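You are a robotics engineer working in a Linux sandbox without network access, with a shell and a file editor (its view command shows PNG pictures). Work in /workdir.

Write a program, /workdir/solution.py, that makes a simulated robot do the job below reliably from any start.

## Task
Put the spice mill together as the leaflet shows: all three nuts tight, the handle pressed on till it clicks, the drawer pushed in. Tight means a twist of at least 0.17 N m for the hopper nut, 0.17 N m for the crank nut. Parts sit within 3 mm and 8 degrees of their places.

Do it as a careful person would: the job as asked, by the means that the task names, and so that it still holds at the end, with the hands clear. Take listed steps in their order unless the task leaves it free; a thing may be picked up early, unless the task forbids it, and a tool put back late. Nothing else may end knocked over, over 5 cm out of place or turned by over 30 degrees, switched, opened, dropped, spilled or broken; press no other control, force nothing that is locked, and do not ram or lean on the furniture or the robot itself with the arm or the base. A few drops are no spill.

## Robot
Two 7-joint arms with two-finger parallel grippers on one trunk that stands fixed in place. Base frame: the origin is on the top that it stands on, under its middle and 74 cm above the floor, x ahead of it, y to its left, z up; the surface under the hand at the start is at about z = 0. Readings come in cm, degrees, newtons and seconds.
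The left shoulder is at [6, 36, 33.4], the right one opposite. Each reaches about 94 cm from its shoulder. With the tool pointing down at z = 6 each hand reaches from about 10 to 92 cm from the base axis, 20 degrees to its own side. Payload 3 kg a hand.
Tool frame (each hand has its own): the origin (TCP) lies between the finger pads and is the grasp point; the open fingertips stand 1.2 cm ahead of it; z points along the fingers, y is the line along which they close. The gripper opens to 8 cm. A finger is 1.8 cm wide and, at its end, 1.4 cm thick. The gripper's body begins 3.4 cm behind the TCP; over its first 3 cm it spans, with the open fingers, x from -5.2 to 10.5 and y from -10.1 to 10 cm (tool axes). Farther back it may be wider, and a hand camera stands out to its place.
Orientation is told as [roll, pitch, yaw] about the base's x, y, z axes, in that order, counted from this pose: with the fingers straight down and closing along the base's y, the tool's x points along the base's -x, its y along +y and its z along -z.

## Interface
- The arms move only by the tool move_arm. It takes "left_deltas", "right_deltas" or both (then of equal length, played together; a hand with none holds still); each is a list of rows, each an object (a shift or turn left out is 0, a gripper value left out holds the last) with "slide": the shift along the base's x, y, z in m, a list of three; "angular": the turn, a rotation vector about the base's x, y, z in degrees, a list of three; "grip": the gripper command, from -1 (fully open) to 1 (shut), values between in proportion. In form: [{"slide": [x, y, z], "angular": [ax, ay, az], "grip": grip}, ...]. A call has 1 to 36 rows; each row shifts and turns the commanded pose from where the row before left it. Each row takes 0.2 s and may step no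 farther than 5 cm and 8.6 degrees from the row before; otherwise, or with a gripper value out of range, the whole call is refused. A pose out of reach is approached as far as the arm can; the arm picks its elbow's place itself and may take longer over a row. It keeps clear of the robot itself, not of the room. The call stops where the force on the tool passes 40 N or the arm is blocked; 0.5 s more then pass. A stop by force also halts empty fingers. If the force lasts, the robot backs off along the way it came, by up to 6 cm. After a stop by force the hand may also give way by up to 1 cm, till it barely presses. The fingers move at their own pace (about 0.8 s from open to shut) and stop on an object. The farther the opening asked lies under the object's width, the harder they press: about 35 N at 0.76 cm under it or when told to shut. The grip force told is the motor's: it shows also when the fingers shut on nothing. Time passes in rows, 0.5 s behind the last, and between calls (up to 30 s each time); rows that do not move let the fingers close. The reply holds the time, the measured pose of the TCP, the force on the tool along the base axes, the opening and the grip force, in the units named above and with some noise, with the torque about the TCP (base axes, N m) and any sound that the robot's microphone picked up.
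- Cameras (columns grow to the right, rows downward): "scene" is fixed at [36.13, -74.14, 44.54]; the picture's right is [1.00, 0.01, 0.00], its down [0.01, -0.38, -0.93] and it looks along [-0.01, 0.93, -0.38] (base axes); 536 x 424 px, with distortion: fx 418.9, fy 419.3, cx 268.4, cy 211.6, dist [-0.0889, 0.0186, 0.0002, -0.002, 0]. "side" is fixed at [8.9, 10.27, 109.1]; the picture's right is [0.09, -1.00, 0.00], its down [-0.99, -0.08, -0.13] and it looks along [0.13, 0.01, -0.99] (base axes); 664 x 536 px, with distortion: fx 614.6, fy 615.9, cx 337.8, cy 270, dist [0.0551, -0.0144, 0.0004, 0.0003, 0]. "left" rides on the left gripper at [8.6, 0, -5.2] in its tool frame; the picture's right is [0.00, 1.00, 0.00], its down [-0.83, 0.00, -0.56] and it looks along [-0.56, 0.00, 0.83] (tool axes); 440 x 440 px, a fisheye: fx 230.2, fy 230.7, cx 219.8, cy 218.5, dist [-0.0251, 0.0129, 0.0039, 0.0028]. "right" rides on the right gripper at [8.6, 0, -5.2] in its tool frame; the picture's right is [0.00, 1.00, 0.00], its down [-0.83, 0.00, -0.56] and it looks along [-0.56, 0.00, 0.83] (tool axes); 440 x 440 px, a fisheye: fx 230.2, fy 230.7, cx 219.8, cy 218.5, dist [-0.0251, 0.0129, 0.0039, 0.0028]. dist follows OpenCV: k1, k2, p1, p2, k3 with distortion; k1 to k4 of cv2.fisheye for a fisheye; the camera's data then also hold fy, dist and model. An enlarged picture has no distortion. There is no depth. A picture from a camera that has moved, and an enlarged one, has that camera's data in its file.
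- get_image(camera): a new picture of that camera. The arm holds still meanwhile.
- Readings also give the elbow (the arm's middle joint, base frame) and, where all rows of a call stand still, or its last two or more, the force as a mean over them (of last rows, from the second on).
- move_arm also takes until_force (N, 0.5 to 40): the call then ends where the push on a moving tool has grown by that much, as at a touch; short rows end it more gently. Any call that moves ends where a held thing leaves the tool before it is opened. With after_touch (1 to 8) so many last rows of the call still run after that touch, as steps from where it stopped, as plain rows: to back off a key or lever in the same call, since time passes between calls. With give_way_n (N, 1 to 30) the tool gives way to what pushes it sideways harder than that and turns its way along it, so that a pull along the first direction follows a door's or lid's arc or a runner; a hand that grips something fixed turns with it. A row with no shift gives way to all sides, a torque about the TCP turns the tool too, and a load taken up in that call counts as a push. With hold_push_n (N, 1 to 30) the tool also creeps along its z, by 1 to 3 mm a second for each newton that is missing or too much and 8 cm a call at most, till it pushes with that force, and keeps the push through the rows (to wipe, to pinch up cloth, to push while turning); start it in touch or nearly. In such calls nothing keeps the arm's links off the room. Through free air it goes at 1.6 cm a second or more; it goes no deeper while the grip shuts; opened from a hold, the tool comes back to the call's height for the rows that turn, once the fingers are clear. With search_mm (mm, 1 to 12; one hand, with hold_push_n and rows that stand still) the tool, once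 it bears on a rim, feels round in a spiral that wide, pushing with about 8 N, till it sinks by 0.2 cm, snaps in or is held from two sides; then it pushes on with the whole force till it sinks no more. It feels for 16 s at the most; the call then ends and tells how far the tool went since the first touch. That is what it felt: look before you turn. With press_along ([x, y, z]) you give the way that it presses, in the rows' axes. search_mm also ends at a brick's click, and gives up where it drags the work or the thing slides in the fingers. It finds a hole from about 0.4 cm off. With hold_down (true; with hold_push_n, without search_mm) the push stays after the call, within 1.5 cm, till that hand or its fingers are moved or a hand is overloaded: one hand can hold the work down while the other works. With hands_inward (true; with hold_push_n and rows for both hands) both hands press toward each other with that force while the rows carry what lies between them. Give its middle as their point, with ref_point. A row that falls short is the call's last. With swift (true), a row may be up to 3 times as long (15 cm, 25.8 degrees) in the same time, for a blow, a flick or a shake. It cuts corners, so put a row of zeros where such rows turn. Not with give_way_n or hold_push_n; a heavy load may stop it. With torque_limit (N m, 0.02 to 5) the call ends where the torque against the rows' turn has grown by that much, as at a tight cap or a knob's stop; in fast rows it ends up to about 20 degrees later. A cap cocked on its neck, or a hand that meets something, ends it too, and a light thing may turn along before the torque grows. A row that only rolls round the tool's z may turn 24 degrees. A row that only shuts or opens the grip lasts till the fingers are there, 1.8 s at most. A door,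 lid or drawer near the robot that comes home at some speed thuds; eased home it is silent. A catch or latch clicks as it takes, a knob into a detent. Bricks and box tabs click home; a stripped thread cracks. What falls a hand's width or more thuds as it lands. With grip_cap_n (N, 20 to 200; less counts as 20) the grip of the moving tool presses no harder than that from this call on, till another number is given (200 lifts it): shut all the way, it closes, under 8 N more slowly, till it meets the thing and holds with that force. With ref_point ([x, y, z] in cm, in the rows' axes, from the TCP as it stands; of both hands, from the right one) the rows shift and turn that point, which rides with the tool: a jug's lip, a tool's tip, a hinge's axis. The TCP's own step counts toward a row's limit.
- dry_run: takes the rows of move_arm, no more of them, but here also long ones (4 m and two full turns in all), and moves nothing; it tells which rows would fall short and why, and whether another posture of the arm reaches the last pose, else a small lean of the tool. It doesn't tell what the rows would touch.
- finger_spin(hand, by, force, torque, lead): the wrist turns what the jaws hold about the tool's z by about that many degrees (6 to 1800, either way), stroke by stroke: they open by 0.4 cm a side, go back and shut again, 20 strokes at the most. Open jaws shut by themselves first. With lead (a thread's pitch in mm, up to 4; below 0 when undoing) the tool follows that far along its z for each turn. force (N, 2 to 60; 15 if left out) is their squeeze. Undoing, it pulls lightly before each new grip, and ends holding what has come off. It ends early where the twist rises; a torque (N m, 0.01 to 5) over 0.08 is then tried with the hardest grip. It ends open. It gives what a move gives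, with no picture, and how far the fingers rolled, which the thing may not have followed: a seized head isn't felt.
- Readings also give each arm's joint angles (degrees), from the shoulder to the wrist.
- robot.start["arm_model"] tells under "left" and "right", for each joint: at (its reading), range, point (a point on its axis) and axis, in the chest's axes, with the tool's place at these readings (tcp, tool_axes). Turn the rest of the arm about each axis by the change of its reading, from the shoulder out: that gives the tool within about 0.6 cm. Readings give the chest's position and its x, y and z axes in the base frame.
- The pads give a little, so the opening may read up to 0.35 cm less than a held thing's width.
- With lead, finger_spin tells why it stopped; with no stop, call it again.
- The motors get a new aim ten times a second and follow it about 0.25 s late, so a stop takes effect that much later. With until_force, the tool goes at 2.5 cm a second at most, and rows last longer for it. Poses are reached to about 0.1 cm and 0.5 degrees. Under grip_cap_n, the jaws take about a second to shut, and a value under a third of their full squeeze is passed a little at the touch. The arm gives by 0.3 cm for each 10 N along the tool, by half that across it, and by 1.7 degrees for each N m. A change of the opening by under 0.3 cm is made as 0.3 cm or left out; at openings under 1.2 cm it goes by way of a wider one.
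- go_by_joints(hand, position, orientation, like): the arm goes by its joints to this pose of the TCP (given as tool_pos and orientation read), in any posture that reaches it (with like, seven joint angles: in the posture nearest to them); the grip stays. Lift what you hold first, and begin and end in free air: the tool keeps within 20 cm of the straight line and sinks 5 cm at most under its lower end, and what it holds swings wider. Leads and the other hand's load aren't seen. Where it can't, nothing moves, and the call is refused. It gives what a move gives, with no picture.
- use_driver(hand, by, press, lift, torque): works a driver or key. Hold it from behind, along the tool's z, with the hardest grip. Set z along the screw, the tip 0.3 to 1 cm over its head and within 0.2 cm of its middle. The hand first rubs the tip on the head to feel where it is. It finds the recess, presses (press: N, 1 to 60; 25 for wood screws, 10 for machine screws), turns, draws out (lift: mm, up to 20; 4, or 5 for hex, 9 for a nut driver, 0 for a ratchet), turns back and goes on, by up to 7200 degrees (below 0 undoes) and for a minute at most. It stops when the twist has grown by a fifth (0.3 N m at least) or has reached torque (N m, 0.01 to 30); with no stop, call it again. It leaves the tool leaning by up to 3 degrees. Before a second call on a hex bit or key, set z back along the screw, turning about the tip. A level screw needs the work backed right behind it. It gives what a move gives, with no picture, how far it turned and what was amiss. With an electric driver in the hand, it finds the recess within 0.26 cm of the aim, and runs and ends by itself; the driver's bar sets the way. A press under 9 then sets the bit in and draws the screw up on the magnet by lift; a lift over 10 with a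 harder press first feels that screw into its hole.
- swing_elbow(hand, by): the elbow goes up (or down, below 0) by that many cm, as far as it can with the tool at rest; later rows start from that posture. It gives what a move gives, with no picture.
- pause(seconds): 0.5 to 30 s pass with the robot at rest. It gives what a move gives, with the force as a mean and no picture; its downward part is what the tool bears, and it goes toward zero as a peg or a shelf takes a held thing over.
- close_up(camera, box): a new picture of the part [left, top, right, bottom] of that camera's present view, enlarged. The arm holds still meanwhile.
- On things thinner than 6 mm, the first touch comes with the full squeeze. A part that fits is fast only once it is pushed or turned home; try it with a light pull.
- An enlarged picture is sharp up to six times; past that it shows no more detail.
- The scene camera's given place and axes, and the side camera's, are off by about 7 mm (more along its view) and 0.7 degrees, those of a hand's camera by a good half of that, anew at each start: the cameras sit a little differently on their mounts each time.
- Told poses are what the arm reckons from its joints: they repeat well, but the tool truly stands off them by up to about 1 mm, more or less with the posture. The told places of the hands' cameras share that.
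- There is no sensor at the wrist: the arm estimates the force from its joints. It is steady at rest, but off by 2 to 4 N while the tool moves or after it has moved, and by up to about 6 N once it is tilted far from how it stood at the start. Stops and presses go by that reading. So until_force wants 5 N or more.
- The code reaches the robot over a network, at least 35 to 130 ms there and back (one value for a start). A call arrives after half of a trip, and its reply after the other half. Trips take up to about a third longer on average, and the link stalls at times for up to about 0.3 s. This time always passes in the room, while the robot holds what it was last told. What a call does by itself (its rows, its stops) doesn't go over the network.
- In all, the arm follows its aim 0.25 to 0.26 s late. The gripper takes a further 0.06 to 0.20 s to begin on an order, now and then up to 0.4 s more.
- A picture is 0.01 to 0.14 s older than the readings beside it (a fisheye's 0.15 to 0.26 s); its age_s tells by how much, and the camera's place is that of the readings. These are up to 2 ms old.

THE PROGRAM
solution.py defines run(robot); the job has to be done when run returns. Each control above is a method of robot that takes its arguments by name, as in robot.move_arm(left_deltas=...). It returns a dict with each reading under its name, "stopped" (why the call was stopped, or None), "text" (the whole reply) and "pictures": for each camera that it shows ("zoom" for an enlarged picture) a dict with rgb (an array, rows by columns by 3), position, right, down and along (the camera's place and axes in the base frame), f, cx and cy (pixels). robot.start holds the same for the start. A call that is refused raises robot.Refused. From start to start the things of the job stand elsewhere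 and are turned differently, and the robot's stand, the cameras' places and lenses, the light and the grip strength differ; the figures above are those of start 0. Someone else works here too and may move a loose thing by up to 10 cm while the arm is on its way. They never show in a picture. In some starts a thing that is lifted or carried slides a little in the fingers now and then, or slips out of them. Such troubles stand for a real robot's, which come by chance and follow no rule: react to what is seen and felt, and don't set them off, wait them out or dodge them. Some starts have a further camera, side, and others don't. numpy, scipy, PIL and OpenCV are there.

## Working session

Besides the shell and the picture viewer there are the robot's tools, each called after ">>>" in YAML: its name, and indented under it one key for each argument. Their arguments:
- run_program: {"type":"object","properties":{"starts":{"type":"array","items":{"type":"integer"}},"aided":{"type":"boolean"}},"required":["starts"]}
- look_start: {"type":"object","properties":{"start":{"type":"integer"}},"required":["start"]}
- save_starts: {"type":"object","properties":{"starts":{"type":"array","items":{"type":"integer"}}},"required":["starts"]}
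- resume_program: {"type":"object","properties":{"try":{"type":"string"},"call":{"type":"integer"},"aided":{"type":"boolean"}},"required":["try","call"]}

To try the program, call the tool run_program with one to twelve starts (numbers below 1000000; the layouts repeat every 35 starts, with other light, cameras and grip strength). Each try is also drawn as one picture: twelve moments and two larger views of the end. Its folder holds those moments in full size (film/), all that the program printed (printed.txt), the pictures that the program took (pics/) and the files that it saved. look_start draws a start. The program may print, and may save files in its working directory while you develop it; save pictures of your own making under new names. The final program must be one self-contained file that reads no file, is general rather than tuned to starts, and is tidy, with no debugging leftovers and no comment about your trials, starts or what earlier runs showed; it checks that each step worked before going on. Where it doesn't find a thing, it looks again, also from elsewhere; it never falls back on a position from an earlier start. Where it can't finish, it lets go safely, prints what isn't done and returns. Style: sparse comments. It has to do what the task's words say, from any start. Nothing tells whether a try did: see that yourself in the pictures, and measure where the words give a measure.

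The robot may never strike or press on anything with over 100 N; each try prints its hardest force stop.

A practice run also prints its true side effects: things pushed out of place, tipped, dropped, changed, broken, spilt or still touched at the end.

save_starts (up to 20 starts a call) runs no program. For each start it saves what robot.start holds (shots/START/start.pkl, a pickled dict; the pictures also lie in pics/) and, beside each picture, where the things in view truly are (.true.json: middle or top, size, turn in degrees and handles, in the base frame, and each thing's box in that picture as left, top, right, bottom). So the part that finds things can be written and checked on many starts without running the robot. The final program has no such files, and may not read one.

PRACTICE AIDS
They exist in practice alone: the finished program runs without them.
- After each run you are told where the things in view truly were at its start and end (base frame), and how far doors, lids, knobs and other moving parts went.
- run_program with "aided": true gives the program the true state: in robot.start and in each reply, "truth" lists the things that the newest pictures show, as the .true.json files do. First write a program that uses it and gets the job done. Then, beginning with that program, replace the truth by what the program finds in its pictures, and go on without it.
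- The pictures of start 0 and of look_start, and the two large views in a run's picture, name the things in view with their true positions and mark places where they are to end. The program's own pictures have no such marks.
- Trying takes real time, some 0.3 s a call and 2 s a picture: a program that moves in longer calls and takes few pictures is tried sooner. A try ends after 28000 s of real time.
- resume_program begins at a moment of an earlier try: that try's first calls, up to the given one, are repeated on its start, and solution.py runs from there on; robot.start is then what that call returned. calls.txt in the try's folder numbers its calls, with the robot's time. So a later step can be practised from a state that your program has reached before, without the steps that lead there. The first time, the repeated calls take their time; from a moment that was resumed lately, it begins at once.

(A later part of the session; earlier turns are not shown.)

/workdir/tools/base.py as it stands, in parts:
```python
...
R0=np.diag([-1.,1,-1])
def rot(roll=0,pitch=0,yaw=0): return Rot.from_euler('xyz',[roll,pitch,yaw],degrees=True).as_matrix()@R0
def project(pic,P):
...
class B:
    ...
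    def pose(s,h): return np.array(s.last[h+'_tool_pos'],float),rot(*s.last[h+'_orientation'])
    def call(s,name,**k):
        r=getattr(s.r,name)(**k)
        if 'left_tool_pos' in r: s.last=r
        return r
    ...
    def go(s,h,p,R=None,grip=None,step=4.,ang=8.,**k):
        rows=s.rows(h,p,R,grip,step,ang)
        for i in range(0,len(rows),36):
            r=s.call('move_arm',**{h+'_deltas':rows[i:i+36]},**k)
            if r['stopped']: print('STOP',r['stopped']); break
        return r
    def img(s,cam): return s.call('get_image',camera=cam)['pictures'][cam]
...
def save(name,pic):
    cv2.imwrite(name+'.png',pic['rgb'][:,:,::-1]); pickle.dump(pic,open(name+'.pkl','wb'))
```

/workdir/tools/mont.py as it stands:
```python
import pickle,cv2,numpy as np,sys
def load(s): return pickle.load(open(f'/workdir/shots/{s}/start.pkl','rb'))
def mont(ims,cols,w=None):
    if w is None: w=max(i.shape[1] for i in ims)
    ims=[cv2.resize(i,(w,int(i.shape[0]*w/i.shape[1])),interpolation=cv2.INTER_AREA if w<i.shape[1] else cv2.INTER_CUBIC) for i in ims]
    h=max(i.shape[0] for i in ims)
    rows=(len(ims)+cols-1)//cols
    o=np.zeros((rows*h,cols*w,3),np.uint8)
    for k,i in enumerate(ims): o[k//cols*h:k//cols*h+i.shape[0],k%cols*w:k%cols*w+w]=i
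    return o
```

View /workdir/v/map.png

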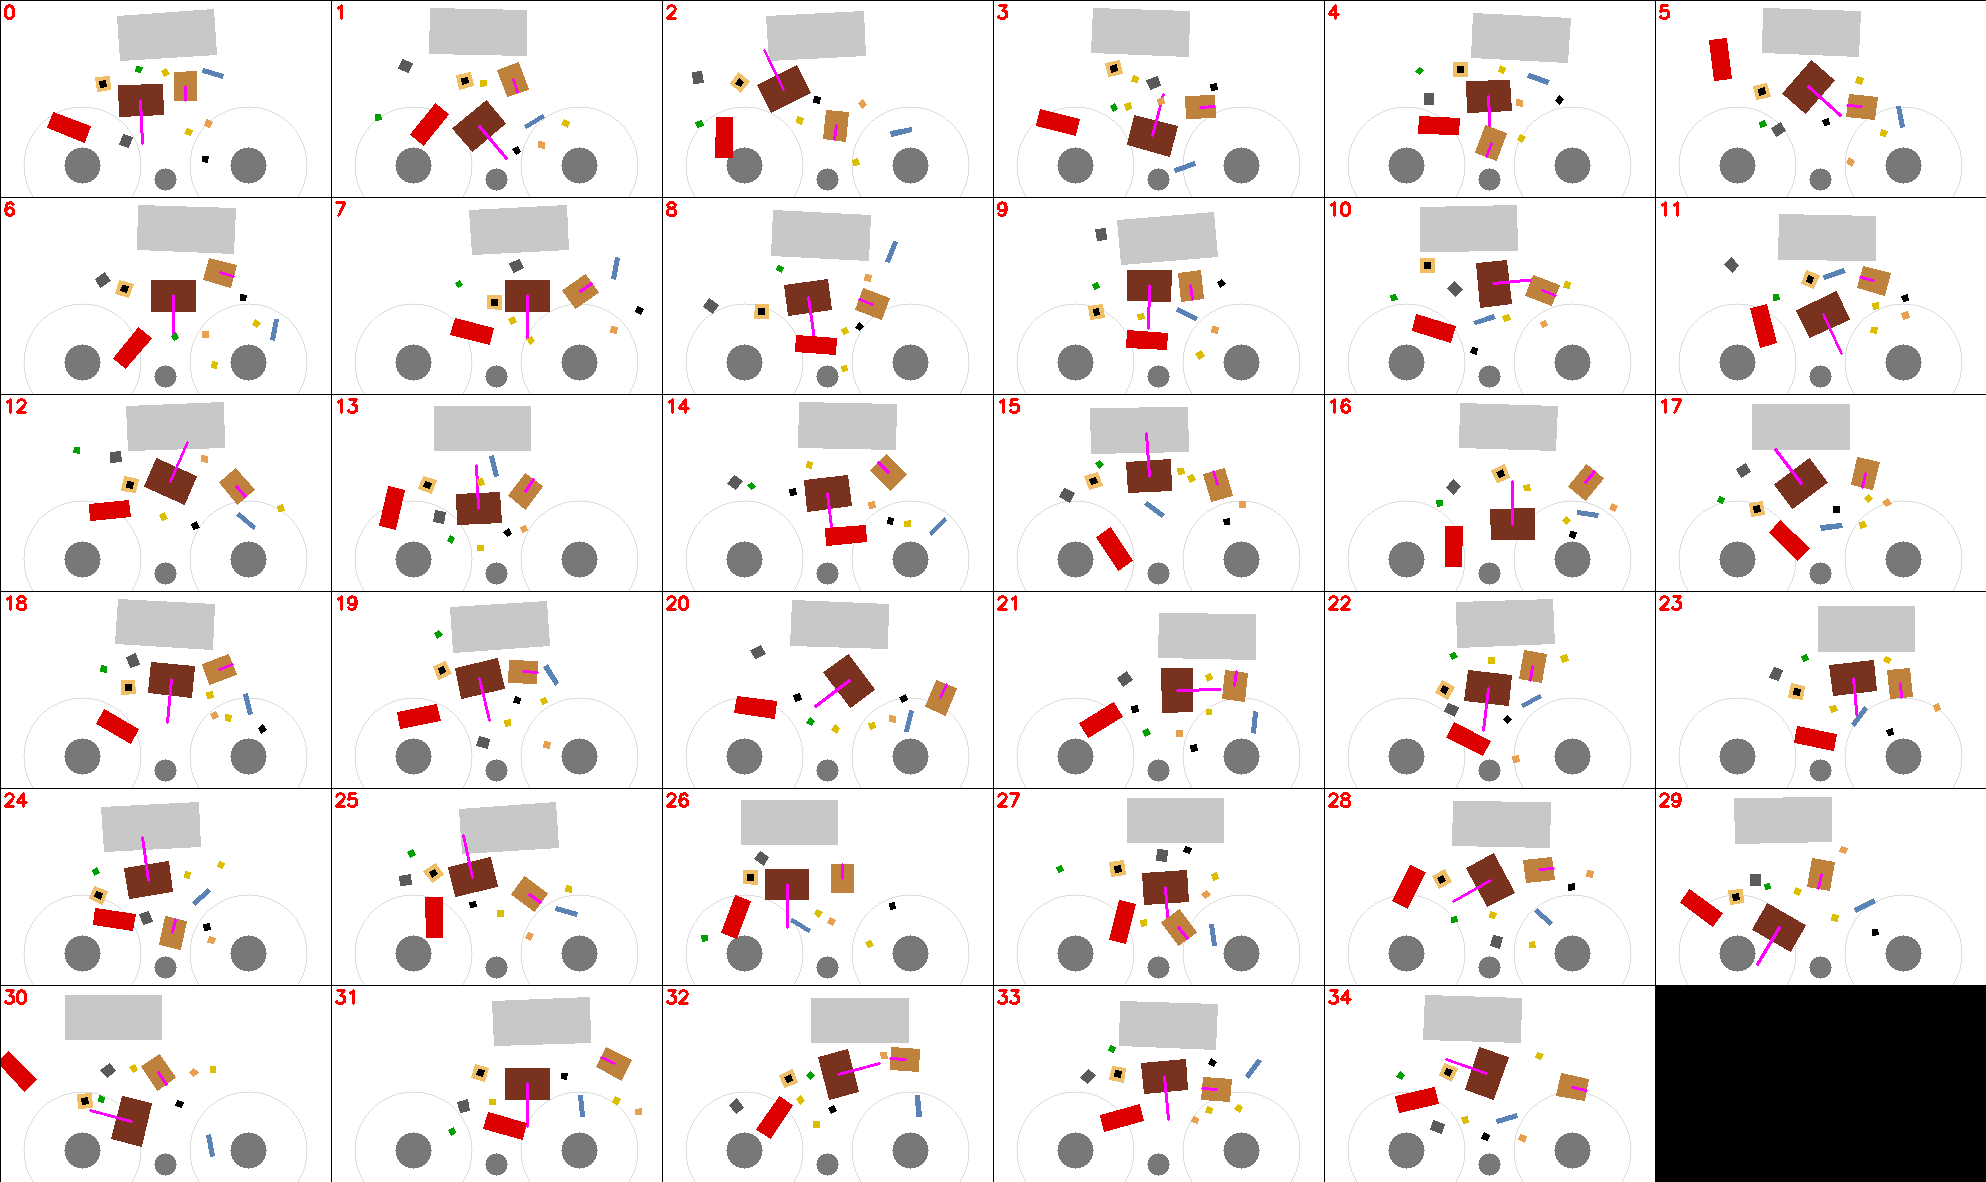

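```bash
cd /workdir; cat > tools/kin.py <<'E'
import numpy as np
SH={'left':np.array([6.,36,33.4]),'right':np.array([6.,-36,33.4])}
SG={'left':np.array([-1.,1,-1,1,-1,1,-1]),'right':np.ones(7)}
RANGE=np.array([[-164.0, 164.0], [-99.0, 99.0], [-164.0, 164.0], [6.0, 174.0], [-164.0, 164.0], [-33.0, 179.0], [-209.0, 119.0]])
def Rax(i,deg):
    a=np.radians(deg); c,s=np.cos(a),np.sin(a); j,k=(i+1)%3,(i+2)%3
    R=np.zeros(np.shape(a)+(3,3)); R[...,i,i]=1; R[...,j,j]=R[...,k,k]=c; R[...,k,j]=s; R[...,j,k]=-s
    return R
OFF=np.array([[0,0,0],[0,0,0],[0,0,0],[8.25,0,31.6],[-8.25,0,38.4],[0,0,0],[-8.8,0,20.7]])
def frames(h,q):
    b=np.asarray(q,float)*SG[h]; R=np.eye(3); p=SH[h]+np.zeros(b.shape[:-1]+(3,)); out=[]
    for i in range(7):
        p=p+R@OFF[i]; R=R@Rax(2-i%2,b[...,i]); out.append((p,R))
    return out
def fk(h,q): return frames(h,q)[-1]
def ik(h,p,R,q7=None,margin=2):
    if q7 is None: q7=np.arange(RANGE[6,0]+margin,RANGE[6,1]-margin,2.)
    b7=np.tile(q7*SG[h][6],4); n=len(q7); br=np.repeat([1,1,-1,-1],n); fl=np.repeat([1,-1,1,-1],n)
    R6=R@Rax(2,-b7); W=p-SH[h]-R6@OFF[6]
    la,lb=np.linalg.norm(OFF[3]),np.linalg.norm(OFF[4])
    with np.errstate(invalid='ignore'):
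        b4=np.degrees(np.arccos(((W**2).sum(1)-la*la-lb*lb)/(2*la*lb))+np.arctan2(8.25,31.6)+np.arctan2(8.25,38.4))
        v4=Rax(1,-b4)@OFF[3]+OFF[4]; v6=np.einsum('nji,nj->ni',R6,W)
        s5=-v6[:,1]/v4[:,0]; c5=br*np.sqrt(1-s5*s5)
    b5=np.degrees(np.arctan2(s5,c5))
    b6=np.degrees(np.arctan2(v4[:,0]*c5,v4[:,2])-np.arctan2(v6[:,0],v6[:,2])); b6=(b6+107)%360-107
    R3=R6@Rax(1,-b6)@Rax(2,-b5)@Rax(1,-b4)
    b2=fl*np.degrees(np.arccos(np.clip(R3[:,2,2],-1,1)))
    b1=np.degrees(np.arctan2(fl*R3[:,1,2],fl*R3[:,0,2])); b3=np.degrees(np.arctan2(fl*R3[:,2,1],-fl*R3[:,2,0]))
    q=np.c_[b1,b2,b3,b4,b5,b6,b7]*SG[h]
    return q[((q>RANGE[:,0]+margin)&(q<RANGE[:,1]-margin)).all(1)]
E
python3 -c "
import sys; sys.path.insert(0,'tools')
from mont import *; from kin import *; from base import rot
for s in range(0,35,5):
    d=load(s)
    for h in ('left','right'):
        p,R=fk(h,d[h+'_joint angles']); print(s,h,(p-d[h+'_tool_pos']).round(2),np.abs(R-rot(*d[h+'_orientation'])).max().round(4),end=' | ')
    print()
print(fk('left',[-35.6, -98.5, 70.0, 173.7, 73.2, 92.2, 0.5])[0],[31.6, 27.99, 22.05])
q=ik('left',np.array([50,20,10.]),rot(0,10,20)); p,R=fk('left',q); print(len(q),np.abs(p-[50,20,10]).max(),np.abs(R-rot(0,10,20)).max())
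for z in (1,5,10,15,20,25,30,40):
    print(z,[ (r,len(ik('right',np.array([6+r,-36,z]),rot(0,0,0)))+len(ik('right',np.array([6+r,-36,z]),rot(0,0,180)))) for r in (11,13,15,17,20,23,26,29,32,40,60,70,75,80,85)])
q=ik('right',np.array([6+15,-36,1]),rot(0,0,0)); print(q[::6].round())
"
```

```text
0 left [0.   0.04 0.02] 0.0015 | 0 right [-0.   -0.02  0.03] 0.0008 | 
5 left [-0.03 -0.07 -0.02] 0.002 | 5 right [ 0.03 -0.04  0.04] 0.0006 | 
10 left [-0.    0.03  0.  ] 0.0005 | 10 right [ 0.03 -0.04  0.04] 0.0016 | 
15 left [ 0.04 -0.03  0.03] 0.0014 | 15 right [ 0.03 -0.02  0.01] 0.0013 | 
20 left [-0.09 -0.06  0.02] 0.0021 | 20 right [-0.02 -0.09  0.01] 0.0011 | 
25 left [0.   0.01 0.05] 0.0013 | 25 right [-0.01  0.12  0.05] 0.0032 | 
30 left [ 0.    0.09 -0.05] 0.0016 | 30 right [-0.03 -0.02  0.01] 0.0007 | 
[31.60618289 27.95100079 22.05070683] [31.6, 27.99, 22.05]
89 4.263256414560601e-14 9.992007221626409e-16
1 [(11, 0), (13, 42), (15, 102), (17, 150), (20, 205), (23, 265), (26, 377), (29, 332), (32, 312), (40, 215), (60, 120), (70, 100), (75, 76), (80, 0), (85, 0)]
5 [(11, 0), (13, 3), (15, 45), (17, 81), (20, 125), (23, 223), (26, 274), (29, 290), (32, 311), (40, 201), (60, 124), (70, 100), (75, 76), (80, 24), (85, 0)]
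10 [(11, 0), (13, 0), (15, 54), (17, 114), (20, 186), (23, 162), (26, 130), (29, 174), (32, 266), (40, 174), (60, 132), (70, 104), (75, 86), (80, 48), (85, 0)]
15 [(11, 0), (13, 0), (15, 48), (17, 48), (20, 44), (23, 34), (26, 0), (29, 54), (32, 162), (40, 178), (60, 136), (70, 108), (75, 96), (80, 48), (85, 0)]
20 [(11, 0), (13, 0), (15, 0), (17, 0), (20, 0), (23, 0), (26, 12), (29, 100), (32, 164), (40, 176), (60, 140), (70, 112), (75, 84), (80, 44), (85, 0)]
25 [(11, 0), (13, 0), (15, 0), (17, 0), (20, 0), (23, 0), (26, 78), (29, 160), (32, 170), (40, 176), (60, 144), (70, 118), (75, 92), (80, 0), (85, 0)]
30 [(11, 0), (13, 0), (15, 0), (17, 0), (20, 30), (23, 142), (26, 166), (29, 170), (32, 176), (40, 178), (60, 148), (70, 110), (75, 88), (80, 0), (85, 0)]
40 [(11, 73), (13, 100), (15, 124), (17, 142), (20, 164), (23, 178), (26, 182), (29, 186), (32, 190), (40, 190), (60, 148), (70, 120), (75, 52), (80, 0), (85, 0)]
[[  17.   19.   -5.  166.  161.    5. -149.]
 [  25.   19.   -9.  167.  154.    6. -137.]
 [  36.   19.  -14.  169.  147.    8. -125.]
 [  49.   20.  -22.  170.  140.   11. -113.]
 [ -56.   20.   26.  171. -137.   13.  107.]
 [-134.  -19.  160.  170.  141.   11. -115.]
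 [ 121.  -21. -152.  172. -136.   14.  105.]]
```

```bash
cd /workdir; cat >> tools/base.py <<'E'
CAM=np.array([8.6,0,-5.2]); AL=np.array([-0.562,0,0.827])
def rpy(R): return [float(v) for v in Rot.from_matrix(R@R0).as_euler('xyz',degrees=True)]
def gj(b,h,p,R):
    q=ik(h,np.array(p,float),R,margin=5)
    if not len(q): print('no ik',p); return None
    q0=np.array(b.last[h+'_joint angles']); q=q[np.argmin((((q-q0)*[1,1,1,1,1,1,.3])**2).sum(1)+q[:,2]**2+.3*q[:,4]**2)]
    t=b.last['time_s']
    try: r=b.call('go_by_joints',hand=h,position=[float(v) for v in p],orientation=rpy(R),like=[float(v) for v in q])
    except b.r.Refused as e: print('refused',e); return None
    print('gj',np.round(p,1),r[h+'_tool_pos'],'dq',(r[h+'_joint angles']-q).round(1),'dt',round(r['time_s']-t,1),'move',np.abs(q-q0).max().round(),r['stopped'])
    return r
def zoom(b,pic,cam,P,half):
    u=project(pic,P)[0]; H,W=pic['rgb'].shape[:2]; u=np.clip(u,half,[W-half,H-half])
    return b.call('close_up',camera=cam,box=[int(u[0]-half),int(u[1]-half),int(u[0]+half),int(u[1]+half)])['pictures']['zoom']
E
cat tools/kin.py tools/base.py > solution.py; cat >> solution.py <<'E'
def run(robot):
    b=B(robot)
    def view(h,name,P,dist,yaw,pitch,half,roll=0):
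        R=Rot.from_euler('z',yaw,degrees=True).as_matrix()@rot(roll,pitch,0)
        p=np.array(P)-R@AL*dist-R@CAM
        p0,_=b.pose(h)
        if np.linalg.norm(p0[:2]-p[:2])>12:
            if p0[2]<20: b.go(h,[p0[0],p0[1],20])
            gj(b,h,[p[0],p[1],max(p[2],20)],R)
        r=gj(b,h,p,R)
        if r is None: return None
        if name=='sp1': print(r['text'])
        b.call('pause',seconds=0.5)
        pic=b.img(h); pic['pose']=b.pose(h); save(name+'_w',pic)
        z=zoom(b,pic,h,P,half); z['pose']=pic['pose']; save(name,z)
        return pic
    def more(pic,h,name,P,half):
        if pic is not None:
            z=zoom(b,pic,h,P,half); z['pose']=pic['pose']; save(name,z)
    b.go('right',[40,-25,20],rot())
    b.go('left',[40,35,36],rot())
    sc=robot.start['pictures']['scene']
    save('hand1',zoom(b,sc,'scene',[38,-25,32],150))
    save('pole',zoom(b,sc,'scene',[2,0,10],70))
    b.go('right',[40,-25,20],rot(0,0,90))
    save('hand2',zoom(b,sc,'scene',[38,-25,32],150))
    b.go('right',[40,-40,36],rot())
    L='left'
    view(L,'sp1',[41.6,27.1,10],18,0,-5,37)
    pic=view(L,'sp2',[41.6,27.1,6],24,-60,-5,65)
    more(pic,L,'sp3',[41.6,27.1,2.5],37)
    view(L,'hop1',[22.7,42,2.3],20,160,30,110)
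    view(L,'hop2',[22.7,42,2.3],20,160,-10,110)
    view(L,'ring1',[16.7,17.1,1.2],20,-120,25,40)
    view(L,'ring2',[16.7,17.1,1.2],20,-120,-10,40)
    view(L,'col1',[47.8,11.7,0.6],24,-40,15,37)
    pic=view(L,'case1',[34.4,10.7,8],22,0,30,110)
    more(pic,L,'case2',[34.4,10.7,7],40)
    pic=view(L,'case3',[34.4,10.7,8],22,-90,0,110)
    more(pic,L,'case4',[34.4,10.7,7],40)
    more(pic,L,'case5',[34.4,17.7,9],37)
    gj(b,'left',[40,45,36],rot())
    L='right'
    view(L,'crank1',[46,-20.5,1.2],20,0,25,60)
    view(L,'crank2',[46,-20.5,1.2],20,-15,-5,60)
    view(L,'dr1',[40.5,-8.6,2],24,0,30,80)
    view(L,'dr2',[40.5,-8.6,2],24,40,0,80)
    view(L,'han1',[24.1,-18.5,1.3],17,65,25,37)
    view(L,'han2',[24.1,-18.5,1.3],17,150,-15,37)
    view(L,'han3',[24.1,-18.5,1.3],17,-20,10,37)
    view(L,'nut1',[20.6,-10,0.7],16,50,0,37)
    view(L,'cn1',[8.8,-17.2,1],17,150,0,37)
E
```

```text
(no output)
```

>>> run_program:
  starts: [0]

```text
start 0: the program ran to its end; ended at 64 s after 74 calls; force stops 0; side effects: none; picture: runs/006_start0/film.png
truly, at the start (base frame, cm): spice mill case middle [34.4, 10.7, 5.3], turned -88.0 degrees; burr spindle middle [41.6, 27.1, 6.2], turned -83.0 degrees; burr ring middle [16.7, 17.1, 1.2], turned -110.0 degrees; mill hopper middle [22.7, 42.0, 2.3], turned 69.0 degrees; spindle collar middle [47.8, 11.7, 0.6], turned -104.0 degrees; mill crank middle [46.0, -20.5, 1.2], turned -106.0 degrees; mill drawer middle [40.5, -8.6, 1.9], turned -89.0 degrees; hopper nut middle [20.6, -10.0, 0.7], turned -23.0 degrees; hopper nut middle [46.5, 0.2, 0.7], turned -53.0 degrees; crank nut middle [8.8, -17.2, 1.0], turned -4.0 degrees; crank handle middle [24.1, -18.5, 1.3], turned 155.0 degrees; mill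 leaflet middle [62.6, -0.7, 13.3], turned -86.0 degrees; spindle holder middle [41.6, 27.1, 0.9], turned -83.0 degrees
truly, at the end (base frame, cm): spice mill case middle [34.4, 10.7, 5.3], turned -88.0 degrees; burr spindle middle [41.6, 27.1, 6.2], turned -83.0 degrees; burr ring middle [16.7, 17.1, 1.2], turned -110.0 degrees; mill hopper middle [22.7, 42.0, 2.3], turned 69.0 degrees; spindle collar middle [47.8, 11.7, 0.6], turned -104.0 degrees; mill crank middle [46.0, -20.5, 1.2], turned -106.0 degrees; mill drawer middle [40.5, -8.6, 1.9], turned -89.0 degrees; hopper nut middle [20.6, -10.0, 0.7], turned -23.0 degrees; hopper nut middle [46.5, 0.2, 0.7], turned -53.0 degrees; crank nut middle [8.8, -17.2, 1.0], turned -4.0 degrees; crank handle middle [24.1, -18.5, 1.3], turned 155.0 degrees; spindle holder middle [41.6, 27.1, 0.9], turned -83.0 degrees; mill leaflet middle [62.6, -0.7, 13.3], turned -86.0 degrees
5]
right_moment: [-0.05, 0.17, -0.08]
right_width: 8.01
right_grip_force: 0.1
right_joint angles: [-1.9, -39.0, -4.1, 150.6, -3.0, 68.0, -4.0]
right_elbow: [-7.49, -36.19, 63.09]
chest position: [-0.0, -0.01, 33.4]
chest axes: [[1.0, 0.0, 0.0], [0.0, 1.0, 0.0], [0.0, 0.0, 1.0]]
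gj [38.5 32.4 20.2] [38.51, 32.45, 20.15] dq [ 0.1  0.1 -0.2 -0.2 -0.1  0.3 -0.2] dt 2.8 move 81.0 None
no ik [np.float64(19.520368718906248), np.float64(43.157291142259844), 20]
no ik [19.52036872 43.15729114 13.44072808]
no ik [np.float64(26.993514599600083), np.float64(40.4372884853582), 20]
no ik [26.9935146  40.43728849 13.00928873]
gj [15.5 15.  20. ] [15.48, 15.02, 19.98] dq [-1.1 -3.3  1.4 -0.4  2.2  2.5 -1.9] dt 2.7 move 62.0 None
gj [15.5 15.  12.6] [15.51, 15.01, 12.64] dq [-0.2  5.3 -1.5  0.4 -2.9 -4.5  2.2] dt 1.2 move 19.0 None
refused it found no way there; nothing moved
gj [47.1 12.3 20. ] [47.1, 12.32, 20.03] dq [-1.6  0.1  1.5 -0.  -0.1  0.   0. ] dt 3.1 move 86.0 None
gj [47.1 12.3 16. ] [47.1, 12.28, 16.03] dq [-0.2  0.1  0.2 -0.1  0.1  0.1 -0.2] dt 1.0 move 10.0 None
gj [37.6 10.7 21.1] [37.58, 10.67, 21.11] dq [ 9.4 -0.2 -9.4 -0.   0.4  0.1  0. ] dt 2.4 move 59.0 None
gj [34.4 14.5 21. ] [34.38, 14.44, 20.96] dq [-0.2 -0.   0.3  0.   0.4  0.  -0.2] dt 3.0 move 92.0 None
gj [40 45 36] [40.02, 45.03, 36.05] dq [ 0.8  0.2 -0.9 -0.1 -0.3  0.1  0.2] dt 2.2 move 50.0 None
gj [ 48.4 -20.5  20. ] [48.4, -20.46, 19.94] dq [ 0.5 -0.1 -0.4  0.2 -0.  -0.4  0. ] dt 2.2 move 47.0 None
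gj [ 48.4 -20.5  12.6] [48.37, -20.44, 12.62] dq [ 1.4  0.1 -1.2 -0.3  0.4  0.5 -0.3] dt 0.9 move 10.0 None
gj [ 42.5 -19.6  12.3] [42.56, -19.55, 12.29] dq [ 6.2  0.1 -6.4  0.1 -0.3 -0.4  0.2] dt 1.8 move 42.0 None
gj [43.6 -8.6 17.1] [43.57, -8.56, 17.14] dq [ 0.5 -0.1 -0.4 -0.1 -0.   0.1  0.3] dt 2.1 move 50.0 None
gj [ 36.8 -11.7  16.6] [36.73, -11.73, 16.65] dq [ 0.2 -0.1 -0.1  0.1  0.4 -0.1 -0.3] dt 1.8 move 37.0 None
gj [ 25.3 -15.9  20. ] [25.3, -15.89, 20.04] dq [-0.3 -0.3  0.3  0.1  0.2 -0.1 -0.3] dt 1.3 move 28.0 None
gj [ 25.3 -15.9   9.7] [25.3, -15.87, 9.7] dq [-1.4  0.1  1.5 -0.1  0.3  0.  -0.2] dt 1.3 move 20.0 None
refused it found no way there; nothing moved
gj [ 24.7 -18.7  10.2] [24.66, -18.73, 10.19] dq [ 0.6 -0.  -0.9  0.1  0.6  0.  -1. ] dt 4.3 move 149.0 None
gj [ 20.3 -10.3   8.7] [20.32, -10.25, 8.72] dq [-2.7 -0.2  3.4 -0.3 -2.3  0.2  2.6] dt 1.9 move 44.0 None
no ik [np.float64(9.626188235210355), np.float64(-17.677), 20]
refused it found no way there; nothing moved
```

```bash
cd /workdir; cat > tools/m.py <<'E'
import sys,glob,os
sys.path.insert(0,'/workdir/tools')
from mont import *
# usage: m.py dir cols width gamma names...
d,cols,w,g=sys.argv[1],int(sys.argv[2]),int(sys.argv[3]),float(sys.argv[4])
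ims=[]
for n in sys.argv[5:]:
    for f in sorted(glob.glob(f'{d}/{n}.png')):
        im=(255*(cv2.imread(f)/255.)**g).astype(np.uint8)
        im=cv2.resize(im,(w,int(im.shape[0]*w/im.shape[1])),interpolation=cv2.INTER_AREA if w<im.shape[1] else cv2.INTER_CUBIC)
        cv2.putText(im,f.replace(d,'')[:-4][-28:],(3,14),0,0.45,(0,255,255),1); ims.append(im)
cv2.imwrite('/workdir/v/m.png',mont(ims,cols,w))
E
python3 tools/m.py runs/006_start0 4 440 0.7 sp1 sp2 sp3 ring1 col1 case1 case2 case3 case4 case5 crank1 crank2 dr1 dr2 han1 han3; cp v/m.png v/m1.png; python3 tools/m.py runs/006_start0 3 536 0.8 hand1 hand2 pole; head -5 runs/006_start0/printed.txt
```

```text
gj [39.2 27.1 19.5] [39.25, 27.08, 19.51] dq [-0.7  0.1  0.8 -0.1  0.5  0.1 -0.5] dt 1.6 move 37.0 None
time_s: 11.2
left_tool_pos: [39.25, 27.08, 19.51]
left_orientation: [0.1, -4.9, -0.2]
left_force: [0.1, 0.7, 0.6]
```

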